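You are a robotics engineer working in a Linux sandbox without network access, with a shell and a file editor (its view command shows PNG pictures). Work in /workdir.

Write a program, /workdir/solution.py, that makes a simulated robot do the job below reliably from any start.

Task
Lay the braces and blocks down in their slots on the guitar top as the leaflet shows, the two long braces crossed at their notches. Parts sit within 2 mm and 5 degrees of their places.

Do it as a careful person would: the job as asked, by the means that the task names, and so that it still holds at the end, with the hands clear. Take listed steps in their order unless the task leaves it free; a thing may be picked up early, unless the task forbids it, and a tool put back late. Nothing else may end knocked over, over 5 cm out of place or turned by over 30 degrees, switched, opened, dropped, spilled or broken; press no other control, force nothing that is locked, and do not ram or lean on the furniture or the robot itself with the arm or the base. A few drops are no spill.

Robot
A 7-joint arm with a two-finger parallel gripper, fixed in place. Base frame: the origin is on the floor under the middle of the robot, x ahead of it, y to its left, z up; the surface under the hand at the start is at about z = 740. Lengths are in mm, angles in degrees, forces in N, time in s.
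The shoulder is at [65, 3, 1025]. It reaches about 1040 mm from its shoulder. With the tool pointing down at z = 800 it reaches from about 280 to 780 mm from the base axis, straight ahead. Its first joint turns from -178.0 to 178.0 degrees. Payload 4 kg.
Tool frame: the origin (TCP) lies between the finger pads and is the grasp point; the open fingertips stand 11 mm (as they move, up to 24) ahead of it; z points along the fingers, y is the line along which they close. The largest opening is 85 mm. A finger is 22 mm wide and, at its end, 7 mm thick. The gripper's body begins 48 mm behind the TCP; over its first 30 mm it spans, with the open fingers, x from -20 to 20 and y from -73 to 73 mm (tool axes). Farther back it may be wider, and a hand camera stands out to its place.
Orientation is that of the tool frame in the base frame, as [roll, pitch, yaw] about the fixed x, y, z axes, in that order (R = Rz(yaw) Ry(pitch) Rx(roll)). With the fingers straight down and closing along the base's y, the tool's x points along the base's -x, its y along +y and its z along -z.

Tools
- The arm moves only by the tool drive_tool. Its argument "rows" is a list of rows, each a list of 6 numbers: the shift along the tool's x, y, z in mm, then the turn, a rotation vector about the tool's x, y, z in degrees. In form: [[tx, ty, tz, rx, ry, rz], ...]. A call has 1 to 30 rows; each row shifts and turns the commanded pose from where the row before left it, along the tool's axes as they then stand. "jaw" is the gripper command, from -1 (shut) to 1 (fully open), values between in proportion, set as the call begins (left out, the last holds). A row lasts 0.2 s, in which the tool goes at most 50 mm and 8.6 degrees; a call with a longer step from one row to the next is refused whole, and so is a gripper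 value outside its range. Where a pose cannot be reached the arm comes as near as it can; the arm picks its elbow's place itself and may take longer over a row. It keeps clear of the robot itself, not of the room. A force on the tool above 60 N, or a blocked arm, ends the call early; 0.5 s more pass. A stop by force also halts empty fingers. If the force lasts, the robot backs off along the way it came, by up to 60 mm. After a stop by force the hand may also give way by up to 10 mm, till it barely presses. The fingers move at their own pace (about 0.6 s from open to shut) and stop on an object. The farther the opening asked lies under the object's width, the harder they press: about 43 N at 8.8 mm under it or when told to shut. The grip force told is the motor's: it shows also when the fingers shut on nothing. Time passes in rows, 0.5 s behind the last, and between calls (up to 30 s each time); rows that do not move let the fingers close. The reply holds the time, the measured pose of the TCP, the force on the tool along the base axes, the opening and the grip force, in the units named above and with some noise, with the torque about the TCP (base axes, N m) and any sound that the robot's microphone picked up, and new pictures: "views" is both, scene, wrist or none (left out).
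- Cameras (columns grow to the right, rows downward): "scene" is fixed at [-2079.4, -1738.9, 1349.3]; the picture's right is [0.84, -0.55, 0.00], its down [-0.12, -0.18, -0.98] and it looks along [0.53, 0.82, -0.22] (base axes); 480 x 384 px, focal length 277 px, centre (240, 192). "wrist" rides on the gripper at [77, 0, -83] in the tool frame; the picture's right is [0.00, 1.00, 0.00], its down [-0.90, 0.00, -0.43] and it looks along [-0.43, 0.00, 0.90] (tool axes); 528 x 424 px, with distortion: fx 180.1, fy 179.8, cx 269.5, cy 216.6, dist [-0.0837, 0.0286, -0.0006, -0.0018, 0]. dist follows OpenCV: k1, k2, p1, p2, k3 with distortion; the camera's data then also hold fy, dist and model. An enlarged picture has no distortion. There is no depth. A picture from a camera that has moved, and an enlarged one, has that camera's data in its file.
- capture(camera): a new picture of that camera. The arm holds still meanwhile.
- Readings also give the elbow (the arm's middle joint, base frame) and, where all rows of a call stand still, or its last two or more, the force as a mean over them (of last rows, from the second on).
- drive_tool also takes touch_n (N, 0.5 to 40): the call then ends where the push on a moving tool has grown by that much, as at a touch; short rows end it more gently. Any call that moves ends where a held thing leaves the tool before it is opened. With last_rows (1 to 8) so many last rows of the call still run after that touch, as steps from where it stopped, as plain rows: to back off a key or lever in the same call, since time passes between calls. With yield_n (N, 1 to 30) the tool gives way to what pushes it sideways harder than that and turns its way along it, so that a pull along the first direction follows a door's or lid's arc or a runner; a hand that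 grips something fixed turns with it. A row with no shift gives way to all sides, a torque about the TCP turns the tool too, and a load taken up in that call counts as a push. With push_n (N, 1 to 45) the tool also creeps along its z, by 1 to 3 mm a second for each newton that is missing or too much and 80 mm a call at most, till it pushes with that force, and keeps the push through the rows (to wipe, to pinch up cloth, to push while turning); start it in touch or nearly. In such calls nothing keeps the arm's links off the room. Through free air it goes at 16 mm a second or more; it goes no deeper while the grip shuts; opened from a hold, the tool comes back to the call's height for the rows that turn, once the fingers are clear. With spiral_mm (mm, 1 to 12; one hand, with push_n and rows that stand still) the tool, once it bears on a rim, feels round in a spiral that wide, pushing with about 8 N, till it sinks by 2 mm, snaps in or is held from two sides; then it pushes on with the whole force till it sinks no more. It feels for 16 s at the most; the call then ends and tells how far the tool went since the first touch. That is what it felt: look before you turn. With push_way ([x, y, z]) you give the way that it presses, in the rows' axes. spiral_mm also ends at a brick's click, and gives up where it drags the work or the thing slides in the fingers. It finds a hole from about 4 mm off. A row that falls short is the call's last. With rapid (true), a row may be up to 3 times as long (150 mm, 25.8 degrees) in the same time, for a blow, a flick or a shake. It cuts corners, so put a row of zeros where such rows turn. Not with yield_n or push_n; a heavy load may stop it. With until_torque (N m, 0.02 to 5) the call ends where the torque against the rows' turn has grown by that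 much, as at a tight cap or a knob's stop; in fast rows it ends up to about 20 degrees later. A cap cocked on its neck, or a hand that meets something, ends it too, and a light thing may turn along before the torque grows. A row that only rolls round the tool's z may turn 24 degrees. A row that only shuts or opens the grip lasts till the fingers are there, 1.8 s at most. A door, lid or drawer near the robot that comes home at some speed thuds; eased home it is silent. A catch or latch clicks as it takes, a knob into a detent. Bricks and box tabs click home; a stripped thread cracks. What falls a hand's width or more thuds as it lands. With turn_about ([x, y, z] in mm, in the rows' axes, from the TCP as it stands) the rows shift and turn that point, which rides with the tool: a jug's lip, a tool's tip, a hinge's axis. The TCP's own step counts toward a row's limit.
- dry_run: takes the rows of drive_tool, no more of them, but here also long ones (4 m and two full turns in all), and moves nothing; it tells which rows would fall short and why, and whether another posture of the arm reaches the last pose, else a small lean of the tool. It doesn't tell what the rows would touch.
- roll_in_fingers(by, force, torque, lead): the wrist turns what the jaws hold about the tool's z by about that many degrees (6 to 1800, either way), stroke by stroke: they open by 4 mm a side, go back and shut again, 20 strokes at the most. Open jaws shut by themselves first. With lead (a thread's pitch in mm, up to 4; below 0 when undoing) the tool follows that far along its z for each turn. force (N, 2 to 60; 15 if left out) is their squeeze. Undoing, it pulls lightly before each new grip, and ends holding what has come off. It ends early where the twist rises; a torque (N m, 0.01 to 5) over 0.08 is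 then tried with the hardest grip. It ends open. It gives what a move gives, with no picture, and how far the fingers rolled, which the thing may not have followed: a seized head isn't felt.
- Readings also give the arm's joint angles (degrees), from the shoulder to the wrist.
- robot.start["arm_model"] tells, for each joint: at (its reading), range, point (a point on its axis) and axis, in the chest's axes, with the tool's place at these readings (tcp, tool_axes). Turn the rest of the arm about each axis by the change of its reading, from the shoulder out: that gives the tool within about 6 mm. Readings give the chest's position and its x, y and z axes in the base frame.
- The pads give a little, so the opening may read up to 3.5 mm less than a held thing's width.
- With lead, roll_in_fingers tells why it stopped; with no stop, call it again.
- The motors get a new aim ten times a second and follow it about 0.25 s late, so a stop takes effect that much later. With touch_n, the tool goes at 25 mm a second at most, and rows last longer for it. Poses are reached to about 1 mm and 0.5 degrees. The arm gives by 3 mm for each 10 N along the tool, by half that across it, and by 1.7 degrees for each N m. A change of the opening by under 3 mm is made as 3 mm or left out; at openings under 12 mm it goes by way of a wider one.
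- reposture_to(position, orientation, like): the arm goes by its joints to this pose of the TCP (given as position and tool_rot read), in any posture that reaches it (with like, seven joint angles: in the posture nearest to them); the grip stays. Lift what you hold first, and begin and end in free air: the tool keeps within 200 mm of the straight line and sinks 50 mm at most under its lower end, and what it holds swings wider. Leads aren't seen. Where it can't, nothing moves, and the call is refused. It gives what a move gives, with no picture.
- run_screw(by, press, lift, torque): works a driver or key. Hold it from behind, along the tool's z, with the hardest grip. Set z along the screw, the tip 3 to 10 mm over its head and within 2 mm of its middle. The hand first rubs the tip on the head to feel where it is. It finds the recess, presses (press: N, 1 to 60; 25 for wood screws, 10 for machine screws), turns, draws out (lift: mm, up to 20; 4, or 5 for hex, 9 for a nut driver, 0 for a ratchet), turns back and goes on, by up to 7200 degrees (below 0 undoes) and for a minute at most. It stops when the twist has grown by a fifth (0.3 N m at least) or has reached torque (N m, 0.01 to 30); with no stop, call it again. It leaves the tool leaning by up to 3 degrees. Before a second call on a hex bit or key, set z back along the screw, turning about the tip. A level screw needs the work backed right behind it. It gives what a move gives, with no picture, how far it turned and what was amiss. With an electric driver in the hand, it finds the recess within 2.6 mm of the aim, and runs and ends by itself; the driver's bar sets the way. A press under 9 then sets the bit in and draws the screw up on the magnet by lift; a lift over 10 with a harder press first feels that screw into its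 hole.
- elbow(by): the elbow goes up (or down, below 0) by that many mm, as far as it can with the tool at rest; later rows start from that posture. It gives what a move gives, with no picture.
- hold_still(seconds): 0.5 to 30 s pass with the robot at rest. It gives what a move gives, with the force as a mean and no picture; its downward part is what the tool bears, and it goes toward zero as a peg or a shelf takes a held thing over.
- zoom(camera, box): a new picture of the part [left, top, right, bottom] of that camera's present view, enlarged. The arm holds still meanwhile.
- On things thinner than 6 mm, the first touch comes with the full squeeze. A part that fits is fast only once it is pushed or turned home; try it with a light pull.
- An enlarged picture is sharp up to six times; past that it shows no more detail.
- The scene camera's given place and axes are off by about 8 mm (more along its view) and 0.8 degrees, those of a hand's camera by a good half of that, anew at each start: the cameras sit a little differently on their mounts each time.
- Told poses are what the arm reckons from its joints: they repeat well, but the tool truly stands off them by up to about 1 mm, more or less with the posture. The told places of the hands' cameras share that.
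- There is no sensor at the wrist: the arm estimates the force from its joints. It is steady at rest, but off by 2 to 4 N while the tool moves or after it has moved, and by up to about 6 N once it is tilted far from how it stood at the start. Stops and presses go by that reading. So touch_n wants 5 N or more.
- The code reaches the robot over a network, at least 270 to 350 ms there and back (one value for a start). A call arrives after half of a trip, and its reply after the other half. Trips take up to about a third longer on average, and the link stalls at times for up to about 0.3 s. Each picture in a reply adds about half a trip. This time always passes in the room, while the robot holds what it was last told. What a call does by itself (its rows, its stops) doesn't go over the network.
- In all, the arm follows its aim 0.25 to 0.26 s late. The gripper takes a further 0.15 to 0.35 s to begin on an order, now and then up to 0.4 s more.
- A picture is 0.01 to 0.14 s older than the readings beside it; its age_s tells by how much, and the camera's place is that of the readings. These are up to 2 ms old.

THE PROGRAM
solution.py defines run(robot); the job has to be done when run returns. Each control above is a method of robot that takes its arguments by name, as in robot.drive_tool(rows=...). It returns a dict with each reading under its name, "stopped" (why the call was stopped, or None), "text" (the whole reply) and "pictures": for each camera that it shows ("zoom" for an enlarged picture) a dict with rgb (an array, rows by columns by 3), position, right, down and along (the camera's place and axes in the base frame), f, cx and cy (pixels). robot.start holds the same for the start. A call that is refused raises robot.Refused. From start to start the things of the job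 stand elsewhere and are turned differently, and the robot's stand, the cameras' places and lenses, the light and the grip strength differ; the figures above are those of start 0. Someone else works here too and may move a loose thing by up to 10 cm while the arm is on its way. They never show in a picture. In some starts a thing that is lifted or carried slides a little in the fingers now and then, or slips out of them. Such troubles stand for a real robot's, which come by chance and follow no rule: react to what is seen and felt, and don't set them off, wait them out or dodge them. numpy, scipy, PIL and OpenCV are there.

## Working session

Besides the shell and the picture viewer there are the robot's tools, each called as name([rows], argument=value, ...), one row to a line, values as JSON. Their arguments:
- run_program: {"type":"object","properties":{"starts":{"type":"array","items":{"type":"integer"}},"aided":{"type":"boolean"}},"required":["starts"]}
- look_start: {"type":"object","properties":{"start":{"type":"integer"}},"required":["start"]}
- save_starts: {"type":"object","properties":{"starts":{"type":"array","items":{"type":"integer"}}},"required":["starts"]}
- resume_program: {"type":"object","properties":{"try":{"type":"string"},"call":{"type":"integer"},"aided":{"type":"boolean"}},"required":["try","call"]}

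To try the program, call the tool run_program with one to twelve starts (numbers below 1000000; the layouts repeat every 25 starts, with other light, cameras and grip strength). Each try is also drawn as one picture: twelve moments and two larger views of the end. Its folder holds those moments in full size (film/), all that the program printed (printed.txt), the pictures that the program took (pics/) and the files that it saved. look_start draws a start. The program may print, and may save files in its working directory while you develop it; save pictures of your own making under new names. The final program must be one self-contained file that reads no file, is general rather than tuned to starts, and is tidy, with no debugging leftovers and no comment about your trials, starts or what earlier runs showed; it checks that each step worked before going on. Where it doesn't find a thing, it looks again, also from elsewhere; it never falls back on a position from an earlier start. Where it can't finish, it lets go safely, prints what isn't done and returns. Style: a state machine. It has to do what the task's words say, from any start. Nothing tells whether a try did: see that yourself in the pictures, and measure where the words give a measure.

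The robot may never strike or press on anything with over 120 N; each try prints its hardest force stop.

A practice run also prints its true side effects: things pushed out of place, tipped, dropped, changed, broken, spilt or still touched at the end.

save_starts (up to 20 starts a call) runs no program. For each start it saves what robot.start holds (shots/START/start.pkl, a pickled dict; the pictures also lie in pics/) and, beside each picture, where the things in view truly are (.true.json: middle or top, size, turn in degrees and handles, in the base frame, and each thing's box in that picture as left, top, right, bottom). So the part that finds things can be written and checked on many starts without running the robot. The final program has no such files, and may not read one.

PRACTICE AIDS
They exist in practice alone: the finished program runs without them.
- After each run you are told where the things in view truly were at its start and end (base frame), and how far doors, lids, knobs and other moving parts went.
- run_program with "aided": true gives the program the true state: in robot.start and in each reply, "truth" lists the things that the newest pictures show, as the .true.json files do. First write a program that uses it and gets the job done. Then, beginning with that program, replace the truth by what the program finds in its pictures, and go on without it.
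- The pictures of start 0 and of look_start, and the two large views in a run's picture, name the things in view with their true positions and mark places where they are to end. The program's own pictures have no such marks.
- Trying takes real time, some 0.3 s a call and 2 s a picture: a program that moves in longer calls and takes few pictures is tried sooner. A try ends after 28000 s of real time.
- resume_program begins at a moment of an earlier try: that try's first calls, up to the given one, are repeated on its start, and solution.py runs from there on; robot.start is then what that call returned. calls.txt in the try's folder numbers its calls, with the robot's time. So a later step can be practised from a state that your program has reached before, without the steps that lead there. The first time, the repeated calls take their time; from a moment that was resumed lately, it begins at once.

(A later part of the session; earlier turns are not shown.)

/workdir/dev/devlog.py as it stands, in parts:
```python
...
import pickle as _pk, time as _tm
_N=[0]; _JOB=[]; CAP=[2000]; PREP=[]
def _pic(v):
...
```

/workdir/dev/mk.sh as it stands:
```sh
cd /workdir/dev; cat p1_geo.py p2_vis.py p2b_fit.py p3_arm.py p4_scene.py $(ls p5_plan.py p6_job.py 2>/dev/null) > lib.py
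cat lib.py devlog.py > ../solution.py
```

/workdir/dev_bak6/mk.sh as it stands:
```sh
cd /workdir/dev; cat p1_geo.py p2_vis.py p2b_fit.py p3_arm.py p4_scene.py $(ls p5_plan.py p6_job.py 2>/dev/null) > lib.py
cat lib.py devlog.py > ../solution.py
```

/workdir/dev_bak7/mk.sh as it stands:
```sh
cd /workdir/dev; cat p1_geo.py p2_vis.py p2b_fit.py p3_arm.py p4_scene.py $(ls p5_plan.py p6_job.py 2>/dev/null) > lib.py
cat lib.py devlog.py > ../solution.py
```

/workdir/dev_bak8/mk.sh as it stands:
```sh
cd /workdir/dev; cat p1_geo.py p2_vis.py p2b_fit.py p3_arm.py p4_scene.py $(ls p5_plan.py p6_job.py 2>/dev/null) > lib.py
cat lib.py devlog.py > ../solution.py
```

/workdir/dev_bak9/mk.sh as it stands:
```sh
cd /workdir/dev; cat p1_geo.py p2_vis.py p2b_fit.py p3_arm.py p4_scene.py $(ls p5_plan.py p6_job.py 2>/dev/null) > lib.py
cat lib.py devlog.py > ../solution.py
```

run_program(starts=[51,61,62,64,65,66,67,68,69,70,71,72])

```text
start 51: the program ran to its end; ended at 1118 s after 596 calls; force stops 0; side effects: none; picture: runs/061_start51/film.png
truly, at the start (base frame, mm): long lower brace middle [417.0, 249.0, 748.0], turned 5.0 degrees; long upper brace middle [426.0, -274.0, 748.0], turned 2.0 degrees; thick brace middle [523.0, 414.0, 749.0], turned 180.0 degrees; tone bar middle [471.0, -330.0, 747.0], turned -174.0 degrees; tone bar middle [400.0, -245.0, 747.0], turned -1.0 degrees; short brace middle [305.0, -361.0, 745.0], turned -22.0 degrees; short brace middle [484.0, 297.0, 745.0], turned -28.0 degrees; short brace middle [581.0, -335.0, 745.0], turned 7.0 degrees; short brace middle [576.0, 297.0, 745.0], turned -17.0 degrees; short brace middle [652.0, -298.0, 745.0], turned 26.0 degrees; short brace middle [527.0, 359.0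, 745.0], turned -3.0 degrees; neck block middle [719.0, -399.0, 760.0], turned 155.0 degrees; tail block middle [393.0, -523.0, 760.0], turned -79.0 degrees; square cleat middle [521.0, -432.0, 743.0], turned 43.0 degrees
truly, at the end (base frame, mm): long lower brace middle [463.0, -26.0, 763.0], turned -48.0 degrees; long upper brace middle [443.0, -26.0, 763.0], turned -132.0 degrees; thick brace middle [453.0, 120.0, 764.0], turned 180.0 degrees; tone bar middle [471.0, -127.0, 762.0], turned 156.0 degrees; tone bar middle [449.0, -161.0, 762.0], turned -24.0 degrees; short brace middle [401.0, 85.0, 760.0], turned 90.0 degrees; short brace middle [350.0, -77.0, 760.0], turned -42.0 degrees; short brace middle [505.0, 84.0, 760.0], turned 90.0 degrees; short brace middle [381.0, -39.0, 760.0], turned -42.0 degrees; short brace middle [556.0, -78.0, 760.0], turned 42.0 degrees; short brace middle [524.0, -39.0, 760.0], turned 42.0 degrees; flat strip middle [453.0, 144.0, 759.0], turned 0.0 degrees; neck block middle [453.0, 172.0, 775.0], turned 180.0 degrees; tail block middle [453.0, -207.0, 775.0], turned 0.0 degrees; bridge plate middle [452.0, -80.0, 757.0], turned 0.0 degrees; square cleat middle [391.0, -182.0, 758.0], turned 45.0 degrees
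All braces and blocks lie in their slots.

start 61: the program ran to its end; ended at 818 s after 463 calls; force stops 0; side effects: none; picture: runs/061_start61/film.png
truly, at the start (base frame, mm): long lower brace middle [120.0, 618.0, 748.0], turned 43.0 degrees; long upper brace middle [509.0, 231.0, 748.0], turned 47.0 degrees; thick brace middle [160.0, 725.0, 749.0], turned 50.0 degrees; tone bar middle [291.0, 151.0, 747.0], turned -42.0 degrees; tone bar middle [494.0, 16.0, 747.0], turned -160.0 degrees; short brace middle [18.0, 626.0, 745.0], turned 69.0 degrees; short brace middle [625.0, 205.0, 745.0], turned 54.0 degrees; short brace middle [22.0, 675.0, 745.0], turned 44.0 degrees; short brace middle [549.0, 199.0, 745.0], turned 80.0 degrees; short brace middle [105.0, 752.0, 745.0], turned 23.0 degrees; flat strip middle [-22.0, 762.0, 744.0], turned -81.0 degrees; neck block middle [762.0, 236.0, 760.0], turned -43.0 degrees; tail block middle [558.0, 108.0, 760.0], turned 35.0 degrees; bridge plate middle [-42.0, 568.0, 752.0], turned 26.0 degrees; square cleat middle [451.0, 105.0, 743.0], turned -165.0 degrees; plate rest middle [-42.0, 568.0, 745.0], turned 26.0 degrees
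truly, at the end (base frame, mm): long lower brace middle [311.0, 415.0, 763.0], turned -3.0 degrees; long upper brace middle [296.0, 401.0, 763.0], turned -87.0 degrees; thick brace middle [200.0, 512.0, 764.0], turned 45.0 degrees; tone bar middle [396.0, 309.0, 762.0], turned 21.0 degrees; tone bar middle [387.0, 349.0, 762.0], turned -159.0 degrees; short brace middle [188.0, 449.0, 760.0], turned 135.0 degrees; short brace middle [262.0, 522.0, 760.0], turned 135.0 degrees; short brace middle [262.0, 348.0, 760.0], turned 3.0 degrees; short brace middle [363.0, 449.0, 760.0], turned 87.0 degrees; short brace middle [266.0, 299.0, 760.0], turned 3.0 degrees; short brace middle [412.0, 445.0, 760.0], turned 87.0 degrees; flat strip middle [183.0, 528.0, 759.0], turned -135.0 degrees; neck block middle [163.0, 548.0, 775.0], turned 45.0 degrees; tail block middle [431.0, 280.0, 775.0], turned 45.0 degrees; bridge plate middle [342.0, 370.0, 757.0], turned 45.0 degrees; square cleat middle [369.0, 254.0, 758.0], turned -180.0 degrees
All braces and blocks lie in their slots.

start 62: the program ran to its end; ended at 1527 s after 767 calls; force stops 0; side effects: none; picture: runs/061_start62/film.png
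truly, at the start (base frame, mm): long lower brace middle [140.0, 636.0, 748.0], turned 47.0 degrees; long upper brace middle [512.0, 195.0, 748.0], turned 48.0 degrees; thick brace middle [107.0, 672.0, 749.0], turned 47.0 degrees; tone bar middle [744.0, 210.0, 747.0], turned 172.0 degrees; tone bar middle [652.0, 384.0, 747.0], turned 111.0 degrees; short brace middle [444.0, 51.0, 745.0], turned 43.0 degrees; short brace middle [22.0, 675.0, 745.0], turned 63.0 degrees; short brace middle [440.0, 205.0, 745.0], turned 49.0 degrees; short brace middle [76.0, 710.0, 745.0], turned 41.0 degrees; short brace middle [591.0, 213.0, 745.0], turned 62.0 degrees; short brace middle [152.0, 798.0, 745.0], turned 53.0 degrees; flat strip middle [60.0, 804.0, 744.0], turned -171.0 degrees; neck block middle [621.0, 100.0, 760.0], turned -119.0 degrees; tail block middle [626.0, 188.0, 760.0], turned -123.0 degrees; square cleat middle [487.0, -8.0, 743.0], turned -89.0 degrees; bracing leaflet middle [504.0, 667.0, 873.0], turned -46.0 degrees
truly, at the end (base frame, mm): long lower brace middle [310.0, 415.0, 763.0], turned -3.0 degrees; long upper brace middle [296.0, 401.0, 763.0], turned -87.0 degrees; thick brace middle [200.0, 512.0, 764.0], turned -135.0 degrees; tone bar middle [388.0, 349.0, 762.0], turned -159.0 degrees; tone bar middle [397.0, 310.0, 762.0], turned 21.0 degrees; short brace middle [261.0, 524.0, 760.0], turned 135.0 degrees; short brace middle [187.0, 450.0, 760.0], turned 135.0 degrees; short brace middle [362.0, 450.0, 760.0], turned 87.0 degrees; short brace middle [263.0, 348.0, 760.0], turned 3.0 degrees; short brace middle [412.0, 446.0, 760.0], turned 88.0 degrees; short brace middle [267.0, 299.0, 760.0], turned 3.0 degrees; flat strip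 middle [183.0, 529.0, 759.0], turned -135.0 degrees; neck block middle [163.0, 548.0, 775.0], turned -135.0 degrees; tail block middle [432.0, 280.0, 775.0], turned -135.0 degrees; bridge plate middle [342.0, 371.0, 757.0], turned 45.0 degrees; square cleat middle [370.0, 254.0, 758.0], turned -90.0 degrees
All braces and blocks lie in their slots.

start 64: the program ran to its end; ended at 1156 s after 608 calls; force stops 0; side effects: none; picture: runs/061_start64/film.png
truly, at the start (base frame, mm): long lower brace middle [451.0, 360.0, 748.0], turned 0.0 degrees; long upper brace middle [470.0, -195.0, 748.0], turned -2.0 degrees; thick brace middle [502.0, 389.0, 749.0], turned 0.0 degrees; tone bar middle [607.0, -416.0, 747.0], turned 16.0 degrees; short brace middle [389.0, -242.0, 745.0], turned 32.0 degrees; short brace middle [478.0, 472.0, 745.0], turned -30.0 degrees; short brace middle [489.0, -250.0, 745.0], turned 11.0 degrees; short brace middle [445.0, 435.0, 745.0], turned 3.0 degrees; short brace middle [554.0, -241.0, 745.0], turned 1.0 degrees; short brace middle [547.0, 462.0, 745.0], turned 1.0 degrees; flat strip middle [339.0, 518.0, 744.0], turned 39.0 degrees; neck block middle [566.0, -307.0, 760.0], turned 9.0 degrees; tail block middle [490.0, -306.0, 760.0], turned 3.0 degrees; bridge plate middle [313.0, 411.0, 752.0], turned 2.0 degrees; square cleat middle [423.0, -309.0, 743.0], turned -82.0 degrees; plate rest middle [313.0, 411.0, 745.0], turned 2.0 degrees
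truly, at the end (base frame, mm): long lower brace middle [464.0, 74.0, 763.0], turned -48.0 degrees; long upper brace middle [443.0, 74.0, 763.0], turned -132.0 degrees; thick brace middle [452.0, 219.0, 764.0], turned 0.0 degrees; tone bar middle [449.0, -61.0, 762.0], turned 156.0 degrees; tone bar middle [471.0, -28.0, 762.0], turned -24.0 degrees; short brace middle [350.0, 22.0, 760.0], turned -42.0 degrees; short brace middle [556.0, 23.0, 760.0], turned 42.0 degrees; short brace middle [505.0, 184.0, 760.0], turned 90.0 degrees; short brace middle [524.0, 60.0, 760.0], turned 42.0 degrees; short brace middle [401.0, 184.0, 760.0], turned 90.0 degrees; short brace middle [382.0, 62.0, 760.0], turned -42.0 degrees; flat strip middle [452.0, 244.0, 759.0], turned 0.0 degrees; neck block middle [453.0, 272.0, 775.0], turned 0.0 degrees; tail block middle [453.0, -107.0, 775.0], turned 0.0 degrees; bridge plate middle [453.0, 20.0, 757.0], turned 0.0 degrees; square cleat middle [391.0, -81.0, 758.0], turned -135.0 degrees
All braces and blocks lie in their slots.

start 65: the program ran to its end; ended at 896 s after 501 calls; force stops 0; side effects: none; picture: runs/061_start65/film.png
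truly, at the start (base frame, mm): long lower brace middle [171.0, 582.0, 748.0], turned 47.0 degrees; long upper brace middle [509.0, 200.0, 748.0], turned 45.0 degrees; thick brace middle [159.0, 630.0, 749.0], turned 46.0 degrees; tone bar middle [623.0, 236.0, 747.0], turned -144.0 degrees; short brace middle [532.0, 45.0, 745.0], turned 54.0 degrees; short brace middle [40.0, 571.0, 745.0], turned 42.0 degrees; short brace middle [639.0, 146.0, 745.0], turned 73.0 degrees; short brace middle [90.0, 694.0, 745.0], turned 25.0 degrees; short brace middle [671.0, 349.0, 745.0], turned 43.0 degrees; short brace middle [146.0, 691.0, 745.0], turned 39.0 degrees; flat strip middle [-18.0, 661.0, 744.0], turned 154.0 degrees; neck block middle [720.0, 115.0, 760.0], turned 161.0 degrees; tail block middle [525.0, 151.0, 760.0], turned 34.0 degrees; bridge plate middle [52.0, 523.0, 752.0], turned 44.0 degrees; square cleat middle [707.0, 244.0, 743.0], turned -17.0 degrees; plate rest middle [52.0, 523.0, 745.0], turned 44.0 degrees
truly, at the end (base frame, mm): long lower brace middle [345.0, 380.0, 763.0], turned -3.0 degrees; long upper brace middle [332.0, 365.0, 763.0], turned -87.0 degrees; thick brace middle [235.0, 476.0, 764.0], turned 45.0 degrees; tone bar middle [431.0, 275.0, 762.0], turned 21.0 degrees; tone bar middle [422.0, 314.0, 762.0], turned -159.0 degrees; short brace middle [297.0, 313.0, 760.0], turned 3.0 degrees; short brace middle [302.0, 264.0, 760.0], turned 3.0 degrees; short brace middle [398.0, 414.0, 760.0], turned 87.0 degrees; short brace middle [448.0, 410.0, 760.0], turned 87.0 degrees; short brace middle [224.0, 414.0, 760.0], turned 135.0 degrees; short brace middle [296.0, 488.0, 760.0], turned 135.0 degrees; flat strip middle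 [219.0, 494.0, 759.0], turned 45.0 degrees; neck block middle [198.0, 513.0, 775.0], turned -135.0 degrees; tail block middle [467.0, 245.0, 775.0], turned 45.0 degrees; bridge plate middle [377.0, 335.0, 757.0], turned 45.0 degrees; square cleat middle [405.0, 219.0, 758.0], turned 0.0 degrees
All braces and blocks lie in their slots.

start 66: the program ran to its end; ended at 967 s after 528 calls; force stops 0; side effects: none; picture: runs/061_start66/film.png
truly, at the start (base frame, mm): long lower brace middle [166.0, 531.0, 748.0], turned 43.0 degrees; long upper brace middle [538.0, 121.0, 748.0], turned 45.0 degrees; thick brace middle [175.0, 601.0, 749.0], turned 42.0 degrees; tone bar middle [636.0, -32.0, 747.0], turned -140.0 degrees; tone bar middle [732.0, 78.0, 747.0], turned -162.0 degrees; short brace middle [498.0, 18.0, 745.0], turned 69.0 degrees; short brace middle [40.0, 555.0, 745.0], turned 29.0 degrees; short brace middle [570.0, 41.0, 745.0], turned 39.0 degrees; short brace middle [150.0, 636.0, 745.0], turned 51.0 degrees; short brace middle [286.0, 723.0, 745.0], turned 19.0 degrees; flat strip middle [55.0, 672.0, 744.0], turned -71.0 degrees; neck block middle [761.0, 299.0, 760.0], turned 179.0 degrees; tail block middle [607.0, 147.0, 760.0], turned 40.0 degrees; bridge plate middle [50.0, 488.0, 752.0], turned 38.0 degrees; square cleat middle [618.0, 262.0, 743.0], turned -56.0 degrees; bracing leaflet middle [551.0, 614.0, 873.0], turned -44.0 degrees
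truly, at the end (base frame, mm): long lower brace middle [381.0, 345.0, 763.0], turned -3.0 degrees; long upper brace middle [367.0, 330.0, 763.0], turned -87.0 degrees; thick brace middle [271.0, 441.0, 764.0], turned 45.0 degrees; tone bar middle [467.0, 240.0, 762.0], turned -159.0 degrees; tone bar middle [458.0, 278.0, 762.0], turned -159.0 degrees; short brace middle [336.0, 228.0, 760.0], turned 3.0 degrees; short brace middle [332.0, 278.0, 760.0], turned 3.0 degrees; short brace middle [333.0, 452.0, 760.0], turned 135.0 degrees; short brace middle [259.0, 378.0, 760.0], turned 135.0 degrees; short brace middle [433.0, 379.0, 760.0], turned 87.0 degrees; short brace middle [483.0, 374.0, 760.0], turned 87.0 degrees; flat strip middle [254.0, 458.0, 759.0], turned -135.0 degrees; neck block middle [233.0, 477.0, 775.0], turned -135.0 degrees; tail block middle [502.0, 209.0, 775.0], turned 45.0 degrees; bridge plate middle [413.0, 300.0, 757.0], turned 44.0 degrees; square cleat middle [439.0, 184.0, 758.0], turned 0.0 degrees
All braces and blocks lie in their slots.

start 67: the program ran to its end; ended at 1723 s after 929 calls; force stops 0; side effects: none; picture: runs/061_start67/film.png
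truly, at the start (base frame, mm): long lower brace middle [435.0, 311.0, 748.0], turned 1.0 degrees; long upper brace middle [434.0, -237.0, 748.0], turned 0.0 degrees; thick brace middle [496.0, 355.0, 749.0], turned 0.0 degrees; tone bar middle [465.0, -285.0, 747.0], turned 178.0 degrees; tone bar middle [748.0, -314.0, 747.0], turned 32.0 degrees; short brace middle [427.0, 412.0, 745.0], turned -15.0 degrees; short brace middle [594.0, -281.0, 745.0], turned -22.0 degrees; short brace middle [509.0, 398.0, 745.0], turned 25.0 degrees; short brace middle [677.0, -216.0, 745.0], turned -6.0 degrees; short brace middle [605.0, 402.0, 745.0], turned 35.0 degrees; flat strip middle [528.0, 489.0, 744.0], turned 148.0 degrees; neck block middle [550.0, -380.0, 760.0], turned -164.0 degrees; tail block middle [458.0, -388.0, 760.0], turned -103.0 degrees; bridge plate middle [325.0, 385.0, 752.0], turned -11.0 degrees; plate rest middle [325.0, 385.0, 745.0], turned -11.0 degrees; bracing leaflet middle [792.0, 92.0, 873.0], turned -96.0 degrees
truly, at the end (base frame, mm): long lower brace middle [463.0, 24.0, 763.0], turned -48.0 degrees; long upper brace middle [443.0, 24.0, 763.0], turned -132.0 degrees; thick brace middle [452.0, 170.0, 764.0], turned 0.0 degrees; tone bar middle [471.0, -77.0, 762.0], turned 156.0 degrees; tone bar middle [449.0, -111.0, 762.0], turned -24.0 degrees; short brace middle [350.0, -26.0, 760.0], turned -42.0 degrees; short brace middle [556.0, -27.0, 760.0], turned 42.0 degrees; short brace middle [505.0, 134.0, 760.0], turned 90.0 degrees; short brace middle [524.0, 11.0, 760.0], turned 42.0 degrees; short brace middle [381.0, 11.0, 760.0], turned -42.0 degrees; short brace middle [401.0, 134.0, 760.0], turned 90.0 degrees; flat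 strip middle [453.0, 194.0, 759.0], turned 180.0 degrees; neck block middle [453.0, 221.0, 775.0], turned 180.0 degrees; tail block middle [453.0, -157.0, 775.0], turned 0.0 degrees; bridge plate middle [452.0, -30.0, 757.0], turned 0.0 degrees; square cleat middle [391.0, -132.0, 758.0], turned -45.0 degrees
All braces and blocks lie in their slots.

start 68: the program ran to its end; ended at 893 s after 500 calls; force stops 0; side effects: none; picture: runs/061_start68/film.png
truly, at the start (base frame, mm): long lower brace middle [435.0, 247.0, 748.0], turned 1.0 degrees; long upper brace middle [422.0, -293.0, 748.0], turned 12.0 degrees; thick brace middle [506.0, 284.0, 749.0], turned 0.0 degrees; tone bar middle [558.0, -418.0, 747.0], turned 12.0 degrees; tone bar middle [726.0, -249.0, 747.0], turned 143.0 degrees; short brace middle [364.0, -393.0, 745.0], turned 19.0 degrees; short brace middle [435.0, 366.0, 745.0], turned 20.0 degrees; short brace middle [438.0, -375.0, 745.0], turned -2.0 degrees; short brace middle [542.0, 363.0, 745.0], turned 10.0 degrees; short brace middle [649.0, -366.0, 745.0], turned -31.0 degrees; short brace middle [682.0, 300.0, 745.0], turned -15.0 degrees; flat strip middle [617.0, 428.0, 744.0], turned -67.0 degrees; neck block middle [593.0, -530.0, 760.0], turned 45.0 degrees; tail block middle [409.0, -509.0, 760.0], turned 4.0 degrees; bridge plate middle [328.0, 325.0, 752.0], turned -6.0 degrees; square cleat middle [442.0, -416.0, 743.0], turned -72.0 degrees
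truly, at the end (base frame, mm): long lower brace middle [463.0, -26.0, 763.0], turned -48.0 degrees; long upper brace middle [443.0, -26.0, 763.0], turned -132.0 degrees; thick brace middle [454.0, 120.0, 764.0], turned 0.0 degrees; tone bar middle [449.0, -161.0, 762.0], turned -24.0 degrees; tone bar middle [471.0, -128.0, 762.0], turned 156.0 degrees; short brace middle [349.0, -77.0, 760.0], turned -42.0 degrees; short brace middle [505.0, 84.0, 760.0], turned 91.0 degrees; short brace middle [524.0, -39.0, 760.0], turned 42.0 degrees; short brace middle [382.0, -38.0, 760.0], turned -42.0 degrees; short brace middle [401.0, 85.0, 760.0], turned 90.0 degrees; short brace middle [556.0, -77.0, 760.0], turned -138.0 degrees; flat strip middle [453.0, 144.0, 759.0], turned 180.0 degrees; neck block middle [452.0, 171.0, 775.0], turned 180.0 degrees; tail block middle [452.0, -207.0, 775.0], turned 0.0 degrees; bridge plate middle [453.0, -80.0, 757.0], turned 0.0 degrees; square cleat middle [391.0, -182.0, 758.0], turned -45.0 degrees
All braces and blocks lie in their slots.

start 69: the program ran to its end; ended at 882 s after 486 calls; force stops 0; side effects: none; picture: runs/061_start69/film.png
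truly, at the start (base frame, mm): long lower brace middle [202.0, 626.0, 748.0], turned 41.0 degrees; long upper brace middle [610.0, 239.0, 748.0], turned 54.0 degrees; thick brace middle [187.0, 673.0, 749.0], turned 45.0 degrees; tone bar middle [576.0, 27.0, 747.0], turned 69.0 degrees; tone bar middle [611.0, 454.0, 747.0], turned -50.0 degrees; short brace middle [557.0, 79.0, 745.0], turned 42.0 degrees; short brace middle [488.0, 187.0, 745.0], turned 40.0 degrees; short brace middle [113.0, 648.0, 745.0], turned 48.0 degrees; short brace middle [671.0, 206.0, 745.0], turned 46.0 degrees; short brace middle [165.0, 742.0, 745.0], turned 73.0 degrees; neck block middle [733.0, 192.0, 760.0], turned 139.0 degrees; tail block middle [644.0, 130.0, 760.0], turned 41.0 degrees
truly, at the end (base frame, mm): long lower brace middle [381.0, 416.0, 763.0], turned -3.0 degrees; long upper brace middle [367.0, 402.0, 763.0], turned -87.0 degrees; thick brace middle [271.0, 512.0, 764.0], turned 45.0 degrees; tone bar middle [458.0, 350.0, 762.0], turned 21.0 degrees; tone bar middle [466.0, 310.0, 762.0], turned -159.0 degrees; short brace middle [259.0, 449.0, 760.0], turned 135.0 degrees; short brace middle [332.0, 523.0, 760.0], turned 135.0 degrees; short brace middle [483.0, 445.0, 760.0], turned 87.0 degrees; short brace middle [332.0, 349.0, 760.0], turned 3.0 degrees; short brace middle [337.0, 299.0, 760.0], turned 3.0 degrees; short brace middle [433.0, 450.0, 760.0], turned 87.0 degrees; flat strip middle [254.0, 529.0, 759.0], turned 45.0 degrees; neck block middle [234.0, 548.0, 775.0], turned -135.0 degrees; tail block middle [503.0, 281.0, 775.0], turned 45.0 degrees; bridge plate middle [413.0, 370.0, 757.0], turned 44.0 degrees; square cleat middle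 [439.0, 254.0, 758.0], turned 0.0 degrees
All braces and blocks lie in their slots.

start 70: the program ran to its end; ended at 270 s after 119 calls; force stops 0; side effects: none; picture: runs/061_start70/film.png
truly, at the start (base frame, mm): long lower brace middle [580.0, 390.0, 748.0], turned -4.0 degrees; long upper brace middle [523.0, -115.0, 748.0], turned -2.0 degrees; tone bar middle [829.0, -156.0, 747.0], turned -54.0 degrees; tone bar middle [515.0, -328.0, 747.0], turned -169.0 degrees; short brace middle [443.0, -177.0, 745.0], turned 18.0 degrees; short brace middle [584.0, -178.0, 745.0], turned 23.0 degrees; short brace middle [657.0, -230.0, 745.0], turned 21.0 degrees; neck block middle [627.0, -380.0, 760.0], turned 29.0 degrees; tail block middle [590.0, -258.0, 760.0], turned -40.0 degrees; square cleat middle [499.0, -251.0, 743.0], turned -120.0 degrees
truly, at the end (base frame, mm): long lower brace middle [580.0, 390.0, 748.0], turned -4.0 degrees; long upper brace middle [523.0, -115.0, 748.0], turned -2.0 degrees; thick brace middle [641.0, 431.0, 749.0], turned -1.0 degrees; tone bar middle [829.0, -156.0, 747.0], turned -54.0 degrees; tone bar middle [515.0, -328.0, 747.0], turned -169.0 degrees; short brace middle [443.0, -177.0, 745.0], turned 18.0 degrees; short brace middle [465.0, 520.0, 745.0], turned -32.0 degrees; short brace middle [584.0, -178.0, 745.0], turned 23.0 degrees; short brace middle [504.0, 465.0, 745.0], turned 60.0 degrees; short brace middle [657.0, -230.0, 745.0], turned 21.0 degrees; short brace middle [682.0, 475.0, 745.0], turned -26.0 degrees; flat strip middle [554.0, 294.0, 759.0], turned 0.0 degrees; neck block middle [627.0, -380.0, 760.0], turned 29.0 degrees; tail block middle [590.0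, -258.0, 760.0], turned -40.0 degrees; bridge plate middle [405.0, 454.0, 752.0], turned 0.0 degrees; square cleat middle [499.0, -251.0, 743.0], turned -120.0 degrees
Not finished: the flat strip cannot be reached. Not laid: flat strip, square cleat, bridge plate, short brace, short brace, short brace, short brace, short brace, short brace, thick brace, tone bar, tone bar, long lower brace, long upper brace, tail block, neck block

start 71: the program ran to its end; ended at 1238 s after 653 calls; force stops 0; side effects: none; picture: runs/061_start71/film.png
truly, at the start (base frame, mm): long lower brace middle [530.0, 337.0, 748.0], turned -2.0 degrees; long upper brace middle [496.0, -168.0, 748.0], turned -1.0 degrees; thick brace middle [548.0, 373.0, 749.0], turned 3.0 degrees; tone bar middle [370.0, -273.0, 747.0], turned -112.0 degrees; tone bar middle [674.0, -386.0, 747.0], turned 136.0 degrees; short brace middle [454.0, -215.0, 745.0], turned 22.0 degrees; short brace middle [442.0, -263.0, 745.0], turned -34.0 degrees; short brace middle [644.0, -209.0, 745.0], turned 3.0 degrees; short brace middle [733.0, 394.0, 745.0], turned -16.0 degrees; neck block middle [710.0, -285.0, 760.0], turned 18.0 degrees; tail block middle [602.0, -307.0, 760.0], turned -172.0 degrees; square cleat middle [475.0, -306.0, 743.0], turned -51.0 degrees
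truly, at the end (base frame, mm): long lower brace middle [513.0, 74.0, 763.0], turned -48.0 degrees; long upper brace middle [493.0, 74.0, 763.0], turned -132.0 degrees; thick brace middle [504.0, 220.0, 764.0], turned 0.0 degrees; tone bar middle [499.0, -61.0, 762.0], turned -24.0 degrees; tone bar middle [521.0, -28.0, 762.0], turned 156.0 degrees; short brace middle [555.0, 184.0, 760.0], turned 90.0 degrees; short brace middle [400.0, 23.0, 760.0], turned -43.0 degrees; short brace middle [432.0, 61.0, 760.0], turned -42.0 degrees; short brace middle [451.0, 184.0, 760.0], turned 90.0 degrees; short brace middle [574.0, 61.0, 760.0], turned 42.0 degrees; short brace middle [606.0, 23.0, 760.0], turned 42.0 degrees; flat strip middle [503.0, 244.0, 759.0], turned 0.0 degrees; neck block middle [504.0, 272.0, 775.0], turned 0.0 degrees; tail block middle [504.0, -107.0, 775.0], turned -180.0 degrees; bridge plate middle [503.0, 20.0, 757.0], turned 0.0 degrees; square cleat middle [441.0, -82.0, 758.0], turned -45.0 degrees
All braces and blocks lie in their slots.

start 72: the program ran to its end; ended at 1024 s after 539 calls; force stops 0; side effects: none; picture: runs/061_start72/film.png
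truly, at the start (base frame, mm): long lower brace middle [556.0, 287.0, 748.0], turned 0.0 degrees; long upper brace middle [477.0, -245.0, 748.0], turned -7.0 degrees; thick brace middle [578.0, 346.0, 749.0], turned -3.0 degrees; tone bar middle [372.0, -195.0, 747.0], turned -2.0 degrees; tone bar middle [400.0, -481.0, 747.0], turned 9.0 degrees; short brace middle [422.0, -301.0, 745.0], turned 10.0 degrees; short brace middle [466.0, -341.0, 745.0], turned -8.0 degrees; short brace middle [684.0, -341.0, 745.0], turned -14.0 degrees; short brace middle [636.0, 415.0, 745.0], turned 35.0 degrees; neck block middle [751.0, -399.0, 760.0], turned -147.0 degrees; tail block middle [512.0, -446.0, 760.0], turned -67.0 degrees; square cleat middle [636.0, -366.0, 743.0], turned -2.0 degrees
truly, at the end (base frame, mm): long lower brace middle [513.0, 24.0, 763.0], turned -48.0 degrees; long upper brace middle [493.0, 24.0, 763.0], turned -132.0 degrees; thick brace middle [504.0, 170.0, 764.0], turned 0.0 degrees; tone bar middle [499.0, -111.0, 762.0], turned -24.0 degrees; tone bar middle [521.0, -77.0, 762.0], turned -24.0 degrees; short brace middle [606.0, -27.0, 760.0], turned -138.0 degrees; short brace middle [400.0, -27.0, 760.0], turned -43.0 degrees; short brace middle [575.0, 11.0, 760.0], turned 42.0 degrees; short brace middle [431.0, 11.0, 760.0], turned -42.0 degrees; short brace middle [555.0, 135.0, 760.0], turned 90.0 degrees; short brace middle [451.0, 134.0, 760.0], turned 90.0 degrees; flat strip middle [504.0, 194.0, 759.0], turned 0.0 degrees; neck block middle [503.0, 222.0, 775.0], turned 180.0 degrees; tail block middle [503.0, -157.0, 775.0], turned 0.0 degrees; bridge plate middle [503.0, -30.0, 757.0], turned 0.0 degrees; square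 cleat middle [441.0, -131.0, 758.0], turned -45.0 degrees
All braces and blocks lie in their slots.
```

```bash
cd /workdir/runs/061_start70; ls . pics | head -100 | tr '\n' ' '; echo; cut -c1-170 calls.txt | sed -n 25,125p
```

```text
.: calls.txt film film.png pics printed.txt solution.py  pics: 000_scene.json 000_scene.png 000_wrist.json 000_wrist.png 004_zoom.json 004_zoom.png 006_zoom.json 006_zoom.png 009_zoom.json 009_zoom.png 011_zoom.json 011_zoom.png 014_zoom.json 014_zoom.png 016_zoom.json 016_zoom.png 024_zoom.json 024_zoom.png 027_zoom.json 027_zoom.png 030_zoom.json 030_zoom.png 032_zoom.json 032_zoom.png 035_zoom.json 035_zoom.png 037_zoom.json 037_zoom.png 040_zoom.json 040_zoom.png 042_zoom.json 042_zoom.png 045_zoom.json 045_zoom.png 061_zoom.json 061_zoom.png 076_zoom.json 076_zoom.png 083_zoom.json 083_zoom.png 086_zoom.json 086_zoom.png 097_zoom.json 097_zoom.png 100_zoom.json 100_zoom.png 102_zoom.json 102_zoom.png 104_zoom.json 104_zoom.png 106_zoom.json 106_zoom.png 109_zoom.json 109_zoom.png 111_zoom.json 111_zoom.png 114_zoom.json 114_zoom.png 116_zoom.json 116_zoom.png 119_zoom.json 119_zoom.png 121_zoom.json 121_zoom.png 123_zoom.json 123_zoom.png 126_zoom.json 126_zoom.png 128_zoom.json 128_zoom.png 131_zoom.json 131_zoom.png 133_zoom.json 133_zoom.png 135_zoom.json 135_zoom.png 138_zoom.json 138_zoom.png 140_zoom.json 140_zoom.png 142_zoom.json 142_zoom.png 144_zoom.json 144_zoom.png 
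25 54.8 s zoom
26 58.1 s drive_tool
27 58.5 s zoom
28 60.9 s drive_tool
29 61.3 s zoom
30 63.4 s drive_tool
31 63.7 s zoom
32 66.3 s drive_tool
33 66.7 s zoom
34 89.2 s drive_tool
35 89.6 s zoom
36 90.9 s drive_tool
37 94.3 s drive_tool
38 95.5 s drive_tool
39 96.7 s drive_tool
40 98.6 s drive_tool
41 102.1 s drive_tool
42 106.6 s drive_tool
43 107.7 s drive_tool
44 109.6 s drive_tool
45 111.5 s drive_tool
46 115.0 s drive_tool
47 115.3 s zoom
48 116.8 s drive_tool
49 120.3 s drive_tool
50 121.4 s drive_tool
51 122.5 s drive_tool
52 124.3 s drive_tool
53 128.1 s drive_tool
54 132.7 s drive_tool
55 133.9 s drive_tool
56 135.8 s drive_tool
57 137.7 s drive_tool
58 139.8 s drive_tool
59 140.2 s zoom
60 141.5 s drive_tool
61 145.0 s drive_tool
62 146.1 s drive_tool
63 147.1 s drive_tool
64 149.0 s drive_tool
65 149.4 s zoom
66 153.5 s drive_tool
67 153.9 s zoom
68 155.2 s drive_tool
69 156.3 s drive_tool
70 159.1 s drive_tool
71 160.3 s drive_tool
72 161.1 s drive_tool
73 164.5 s drive_tool
74 167.2 s reposture_to
75 169.7 s drive_tool
76 171.9 s drive_tool
77 172.3 s zoom
78 175.1 s drive_tool
79 175.4 s zoom
80 177.5 s drive_tool
81 177.9 s zoom
82 180.5 s drive_tool
83 180.9 s zoom
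84 184.3 s drive_tool
85 184.6 s zoom
86 187.9 s drive_tool
87 188.3 s zoom
88 191.1 s drive_tool
89 191.4 s zoom
90 194.5 s drive_tool
91 194.8 s zoom
92 200.4 s drive_tool
93 200.8 s zoom
94 205.5 s drive_tool
95 205.9 s zoom
96 210.3 s drive_tool
97 210.7 s zoom
98 215.2 s drive_tool
99 215.6 s zoom
100 219.2 s drive_tool
101 219.6 s zoom
102 230.7 s drive_tool
103 231.1 s zoom
104 233.9 s drive_tool
105 234.3 s zoom
106 237.0 s drive_tool
107 237.3 s zoom
108 240.0 s drive_tool
109 240.4 s zoom
110 244.7 s drive_tool
111 245.1 s zoom
112 247.7 s drive_tool
113 248.1 s zoom
114 250.8 s drive_tool
115 251.2 s zoom
116 253.9 s drive_tool
117 254.3 s zoom
118 267.0 s drive_tool
119 269.5 s reposture_to
```

View /workdir/runs/061_start70/film.png

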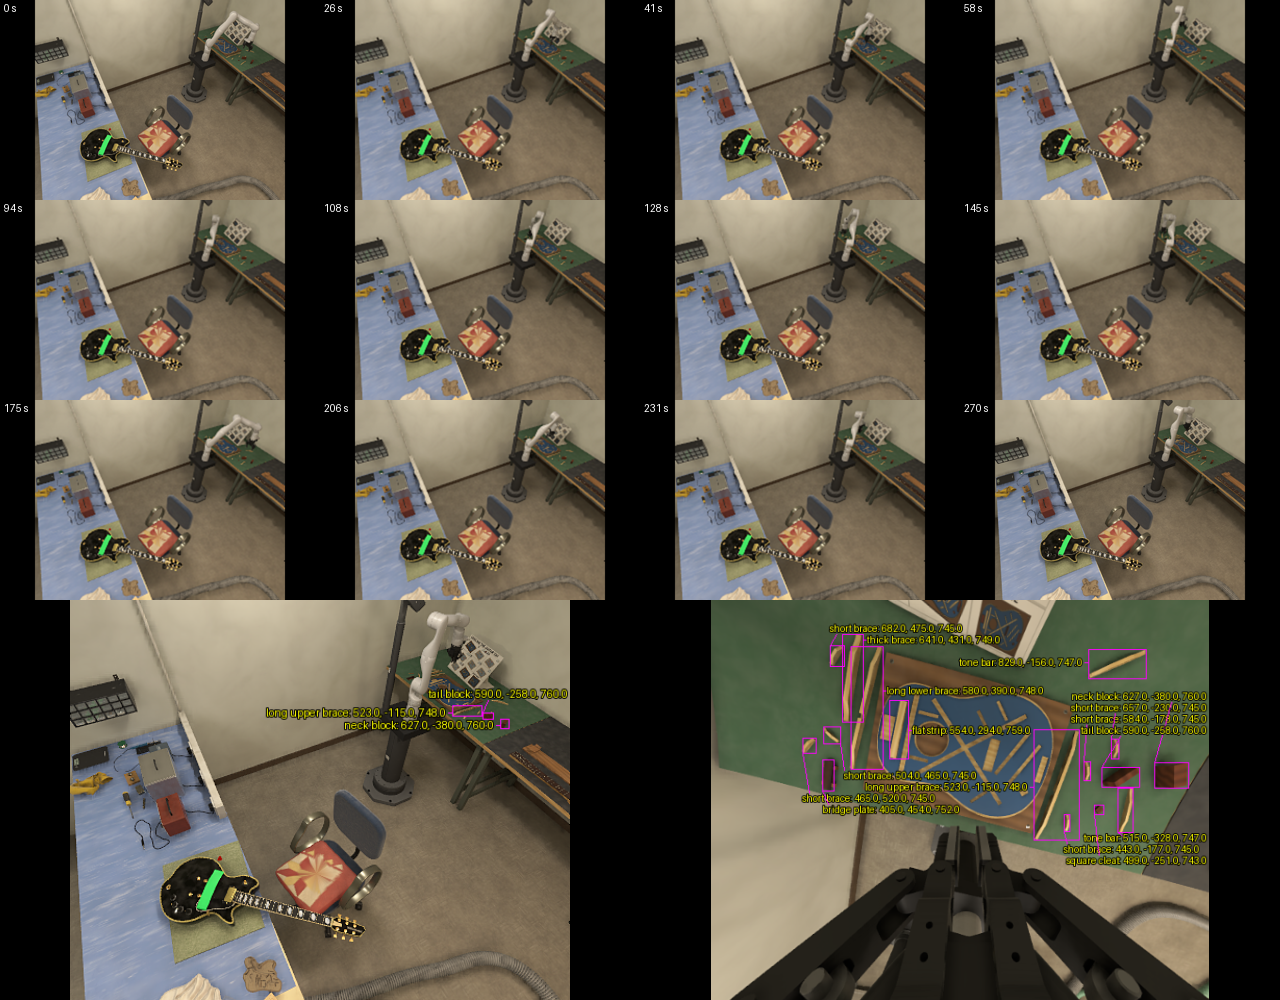

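```bash
cd /workdir/dev; sh mk.sh; sed -i 's/CAP=\[2000\]/CAP=[330]/' ../solution.py; grep -n "CAP=" ../solution.py
```

```text
2236:_N=[0]; _JOB=[]; CAP=[330]; PREP=[]
```

run_program(starts=[70], aided=true)

```text
start 70: the program ran to its end; ended at 356 s after 180 calls; force stops 0; side effects: none; picture: runs/062_start70/film.png
truly, at the start (base frame, mm): long lower brace middle [580.0, 390.0, 748.0], turned -4.0 degrees; long upper brace middle [523.0, -115.0, 748.0], turned -2.0 degrees; tone bar middle [829.0, -156.0, 747.0], turned -54.0 degrees; tone bar middle [515.0, -328.0, 747.0], turned -169.0 degrees; short brace middle [443.0, -177.0, 745.0], turned 18.0 degrees; short brace middle [584.0, -178.0, 745.0], turned 23.0 degrees; short brace middle [657.0, -230.0, 745.0], turned 21.0 degrees; neck block middle [627.0, -380.0, 760.0], turned 29.0 degrees; tail block middle [590.0, -258.0, 760.0], turned -40.0 degrees; square cleat middle [499.0, -251.0, 743.0], turned -120.0 degrees
truly, at the end (base frame, mm): long lower brace middle [580.0, 390.0, 748.0], turned -4.0 degrees; long upper brace middle [523.0, -115.0, 748.0], turned -2.0 degrees; thick brace middle [641.0, 431.0, 749.0], turned -1.0 degrees; tone bar middle [829.0, -156.0, 747.0], turned -54.0 degrees; tone bar middle [515.0, -328.0, 747.0], turned -169.0 degrees; short brace middle [443.0, -177.0, 745.0], turned 18.0 degrees; short brace middle [465.0, 520.0, 745.0], turned -32.0 degrees; short brace middle [503.0, 461.0, 745.0], turned 60.0 degrees; short brace middle [501.0, 234.0, 760.0], turned 90.0 degrees; short brace middle [657.0, -230.0, 745.0], turned 21.0 degrees; short brace middle [682.0, 475.0, 745.0], turned -26.0 degrees; flat strip middle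 [552.0, 294.0, 759.0], turned 0.0 degrees; neck block middle [627.0, -380.0, 760.0], turned 29.0 degrees; tail block middle [590.0, -258.0, 760.0], turned -40.0 degrees; bridge plate middle [553.0, 70.0, 757.0], turned 1.0 degrees; square cleat middle [490.0, -31.0, 758.0], turned -135.0 degrees
Not finished: time cap. Not laid: short brace, short brace, short brace, short brace, short brace, thick brace, tone bar, tone bar, long lower brace, long upper brace, tail block, neck block
```

```bash
cd /workdir/dev; grep -v ' at \[' ../runs/062_start70/log.txt | cut -c1-260
```

```text
   0.0 state find_template 
  10.2 state calibrate 
  42.3 level 739.3042135593655 [-1.16 -2.12  2.22 -0.22 -0.31 -0.1 ] 
  42.3 state survey 
  65.4 found 16 []  #1
  65.4 state choose 
  65.4 state select 
  65.4 state make_room 
  65.4 state approach 
  84.7    look [0.65 0.31 0.02] 1.0  #2
  91.9    down [ 0.61 -0.02 -0.3   0.25 -0.3   0.3 ] None 
  91.9 state grip 
  94.0    grip 6.7 44.3 [-1.4, 0.8, -1.2] 
  94.0 state set_down 
 102.2    touch [ 1.04  0.05  0.09 -0.01 -0.    0.03] [-0.2, -1.6, 0.6] 
 107.1 state choose 
 107.1 state select 
 107.1 state make_room 
 107.1 state approach 
 110.5    look [ 1.31 -0.18  0.13] 1.0  #3
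 119.3    down [ 2.74 -0.94 -5.99  0.32  0.    0.21] None 
 121.7 state choose 
 121.7 state examine 
 127.0 examined [('flat strip', array([-0., -0.,  1.]), array([-86., -16.,  -0.]))]  #4
 127.0 state choose 
 127.0 state select 
 127.0 SLOT 0 flat strip cost 1.7 [28, 16, 12, 0] lay  [-0. 12.  0.] 
 127.0 state approach 
 130.4    look [-0.11  0.42 -0.02] 1.0  #5
 137.7    down [ 0.54 -0.02 -0.38  0.24 -0.2  -0.18] None 
 137.7 state grip 
 139.8    grip 16.0 44.0 [-0.8, -1.1, -0.4] 
 139.8    inhand [ 0.56 -0.08 -0.11] 1.0 16.0  #6 truth [ 0.1 -0.5 -0.6] -0 tilt 0
 139.8 state carry 
 144.1    inhand [-0.    0.    0.03] 0.93 16.0  #7 truth [-0.6 -0.3 -0.8] -0 tilt 0
 144.1    reg [ 0.54  0.4   0.   -0.   -0.    0.11] 235 0.99 
 144.1 state rest_on_rim 
 149.5    touch [ 0.32 -0.87  0.17  0.12  0.1  -0.08] [-2.5, 0.7, 1.9] 
 149.5 state lower 
 152.6    sink 3.7 0 [ 0.04  0.13 -1.42 -0.34 -0.2   0.21] [-2.5, -0.1, -0.4] 
 153.9    sink 1.9 0 [-0.3   0.03 -0.27 -0.36 -0.1   0.31] [-2.5, -0.6, 1.1] 
 153.9 state release 
 157.2 state press_home 
 163.7    touch [ 0.14 -1.05 -0.34  0.   -0.2   0.4 ] [-1.5, 0.2, 0.5] 
 165.7 state check 
 167.8    reg [ 0.26  0.77 -0.    0.    0.    0.16] 322 0.82 
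 170.8    reg [ 0.08  0.24 -0.   -0.    0.    0.02] 343 1.0 
 170.8    seen  #8
 170.8    check [-0.81 -0.24 -0.31] 1.0 wrong 19 877 slot 0 end -0.3 2 
 170.8 state choose 
 170.8 state select 
 170.8 SLOT 1 square cleat cost 0.7 [29, 17, 0, 0] lay  [180.  -0.  -0.] 
 170.8 state approach 
 175.4    look [-0.68 -0.37  1.15] 0.99  #9
 182.8    down [-0.52  0.32  0.65 -0.2  -0.3  -0.43] None 
 182.8 state grip 
 185.1    grip 16.8 43.5 [-2.9, 1.1, 0.3] 
 185.1    inhand [-0.23 -0.   -0.01] 0.52 16.8  #10 truth [-0.7 -1.3 -0.9] -90 tilt 0
 185.1 state carry 
 189.1    inhand [0.16 0.   0.12] 0.62 16.8  #11 truth [-0.3 -0.5 -0.7] -90 tilt 1
 189.1    reg [ 0.69 -0.21 -0.   -0.    0.   -0.02] 24 0.86 
 189.1 state rest_on_rim 
 194.5    touch [-0.37  0.25  0.13 -0.1  -0.    0.  ] [-2.2, 1.4, -0.7] 
 194.5 state lower 
 198.0    touch [ 0.54 -0.44 -1.9   0.   -0.    0.  ] [-2.7, 1.2, -1.4] 
 198.0 state release 
 201.2 state press_home 
 207.1    touch [-0.35  0.06 -0.   -0.1  -0.3  -0.  ] [-2.3, -0.3, 0.6] 
 209.0 state check 
 211.0    reg [ 0.09 -0.45 -0.   -0.    0.   -0.08] 80 0.98 
 214.1    reg [-0.2   0.09  0.    0.    0.    0.05] 66 0.99 
 214.1    seen  #12
 214.1    check [ 0.23 -0.12 -0.  ] 0.98 wrong 716 5581 slot 1 end -1.0 2 
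 214.1 state choose 
 214.1 state select 
 214.1 SLOT 2 bridge plate cost 2.9 [34, 22, 0, 0] lay  [-0.  0. -0.] 
 214.1 state approach 
 218.4    look [0.7  0.06 0.82] 0.97  #13
 225.6    down [-0.07  0.54  0.3   0.1  -0.1   0.08] None 
 225.6 state grip 
 227.7    grip 22.1 43.9 [0.0, -1.3, -0.1] 
 227.7    inhand [ 0.64 -0.04 -0.01] 0.58 22.1  #14 truth [ 0.2 -0.8 -0.7] -0 tilt 0
 227.7 state carry 
 232.0    inhand [ 0.03 -0.04  0.03] 0.69 22.1  #15 truth [-0.  -0.6 -0.4] 0 tilt 0
 232.0    reg [ 0.06  0.24 -0.   -0.   -0.   -0.01] 113 0.96 
 232.0 state lower 
 236.8    touch [ 1.19 -0.55 -2.99  0.3  -0.1  -0.  ] [-1.6, -0.1, -0.6] 
 236.8 state release 
 239.9 state press_home 
 245.8    touch [ 1.35 -0.03 -0.11  0.1  -0.1  -0.1 ] [-2.7, -1.6, -1.4] 
 247.8 state check 
 249.9    reg [ 0.19  0.2  -0.    0.    0.    0.13] 221 0.76 
 252.9    reg [-0.01 -0.13 -0.   -0.    0.    0.17] 321 0.98 
 252.9    seen  #16
 252.9    check [ 0.26 -0.01  0.17] 0.72 wrong 1932 14683 slot 2 end -0.3 2 
 252.9 state choose 
 252.9 state select 
 252.9 SLOT 3 short brace cost 0.3 [19, 7, 0, 0] lay  [ 0. -0. -0.] 
 252.9 state approach 
 257.4    look [-1.32 -0.03  0.05] 1.0  #17
 264.9    down [ 0.45  0.25  0.1  -0.   -0.   -0.25] None 
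 264.9 state grip 
 266.8    grip 6.7 44.0 [-2.5, -1.9, 1.3] 
 266.8    inhand [ 0.71 -0.02  0.01] 0.81 6.7  #18 truth [ 0.7 -0.9 -1. ] 0 tilt 1
 266.8 state carry 
 270.8    inhand [-0.07  0.05 -0.06] 0.78 6.7  #19 truth [ 0.1  0.9 -0.7] 1 tilt 0
 270.8    reg [ 0.07 -0.47  0.   -0.   -0.    0.1 ] 62 1.0 
 270.8 state rest_on_rim 
 276.1    touch [ 0.36  0.84  0.1  -0.2   0.2   0.09] [-2.1, -0.1, 0.5] 
 276.1 state lower 
 279.2    sink 3.7 0 [ 0.06 -0.26 -3.3   0.   -0.4   0.09] [-3.4, 0.2, 3.9] 
 284.5    sink 3.7 2 [-0.24 -0.26 -1.3  -0.1  -0.1   0.09] [-0.8, 2.0, -1.0] 
 285.7    sink 1.9 0 [-0.24 -0.46 -0.2  -0.1  -0.1   0.09] [-1.2, 2.0, 0.9] 
 285.7 state release 
 289.1 state press_home 
 294.9    touch [ 0.94  0.66 -0.26  0.   -0.1   0.  ] [-2.1, -0.7, 0.1] 
 296.8 state check 
 298.9    reg [-0.39  0.27  0.    0.   -0.    0.05] 124 1.0 
 301.9    reg [-0.47  0.28 -0.    0.    0.    0.  ] 101 0.82 
 301.9    seen  #20
 301.9    check [-1.09  0.25 -0.  ] 1.0 wrong 759 1406 slot 3 end -1.3 2 
 301.9 state choose 
 301.9 state select 
 301.9 SLOT 4 short brace cost 0.5 [19, 7, 0, 0] lay  [-0.  0.  0.] 
 301.9 state approach 
 306.4    look [ 0.58  0.21 -0.22] 1.0  #21
 313.7    down [ 0.11  0.66  0.34  0.    0.1  -0.03] None 
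 313.7 state grip 
 315.6    grip 6.7 43.6 [-1.5, -0.3, 1.4] 
 315.6    inhand [0.02 0.01 0.15] 0.81 6.7  #22 truth [ 0.1 -0.9 -1. ] -0 tilt 0
 315.6 state carry 
 320.6    inhand [ 0.02 -0.01  0.07] 0.78 6.7  #23 truth [ 0.3 -0.4 -1. ] 0 tilt 1
 320.6    reg [-0.16 -0.54  0.   -0.    0.    0.05] 60 1.0 
 320.6 state rest_on_rim 
 326.3    touch [ 0.9   0.6   0.2  -0.2   0.1   0.16] [-1.4, 0.4, 0.5] 
 326.3 state lower 
 329.4    sink 3.7 0 [-0.7   0.41 -3.6  -0.2  -0.    0.16] [-3.2, -0.6, 3.0] 
 334.1    sink 3.7 2 [-0.    0.01 -2.    0.    0.   -0.04] [-1.3, 1.1, -0.8] 
 335.4    sink 1.9 0 [ 0.2   0.   -0.4   0.    0.   -0.04] [-1.8, 0.8, 0.1] 
 335.4 GIVEUP Traceback (most recent call last):
  File "solution.py", line 1520, in run
    log('state', state.__name__)
    ~~~^^^^^^^^^^^^^^^^^^^^^^^^^
  File "solution.py", line 2248, in log
    if a[0]=='state' and J.arm.reply['time_s']>CAP[0]: raise GiveUp('time cap')
                                                       ^^^^^^^^^^^^^^^^^^^^^^^^
<run_path>.GiveUp: time cap
 
 343.1    touch [ 0.29  0.18 -0.06  0.    0.2  -0.17] [-2.2, -0.5, -0.7] 
```

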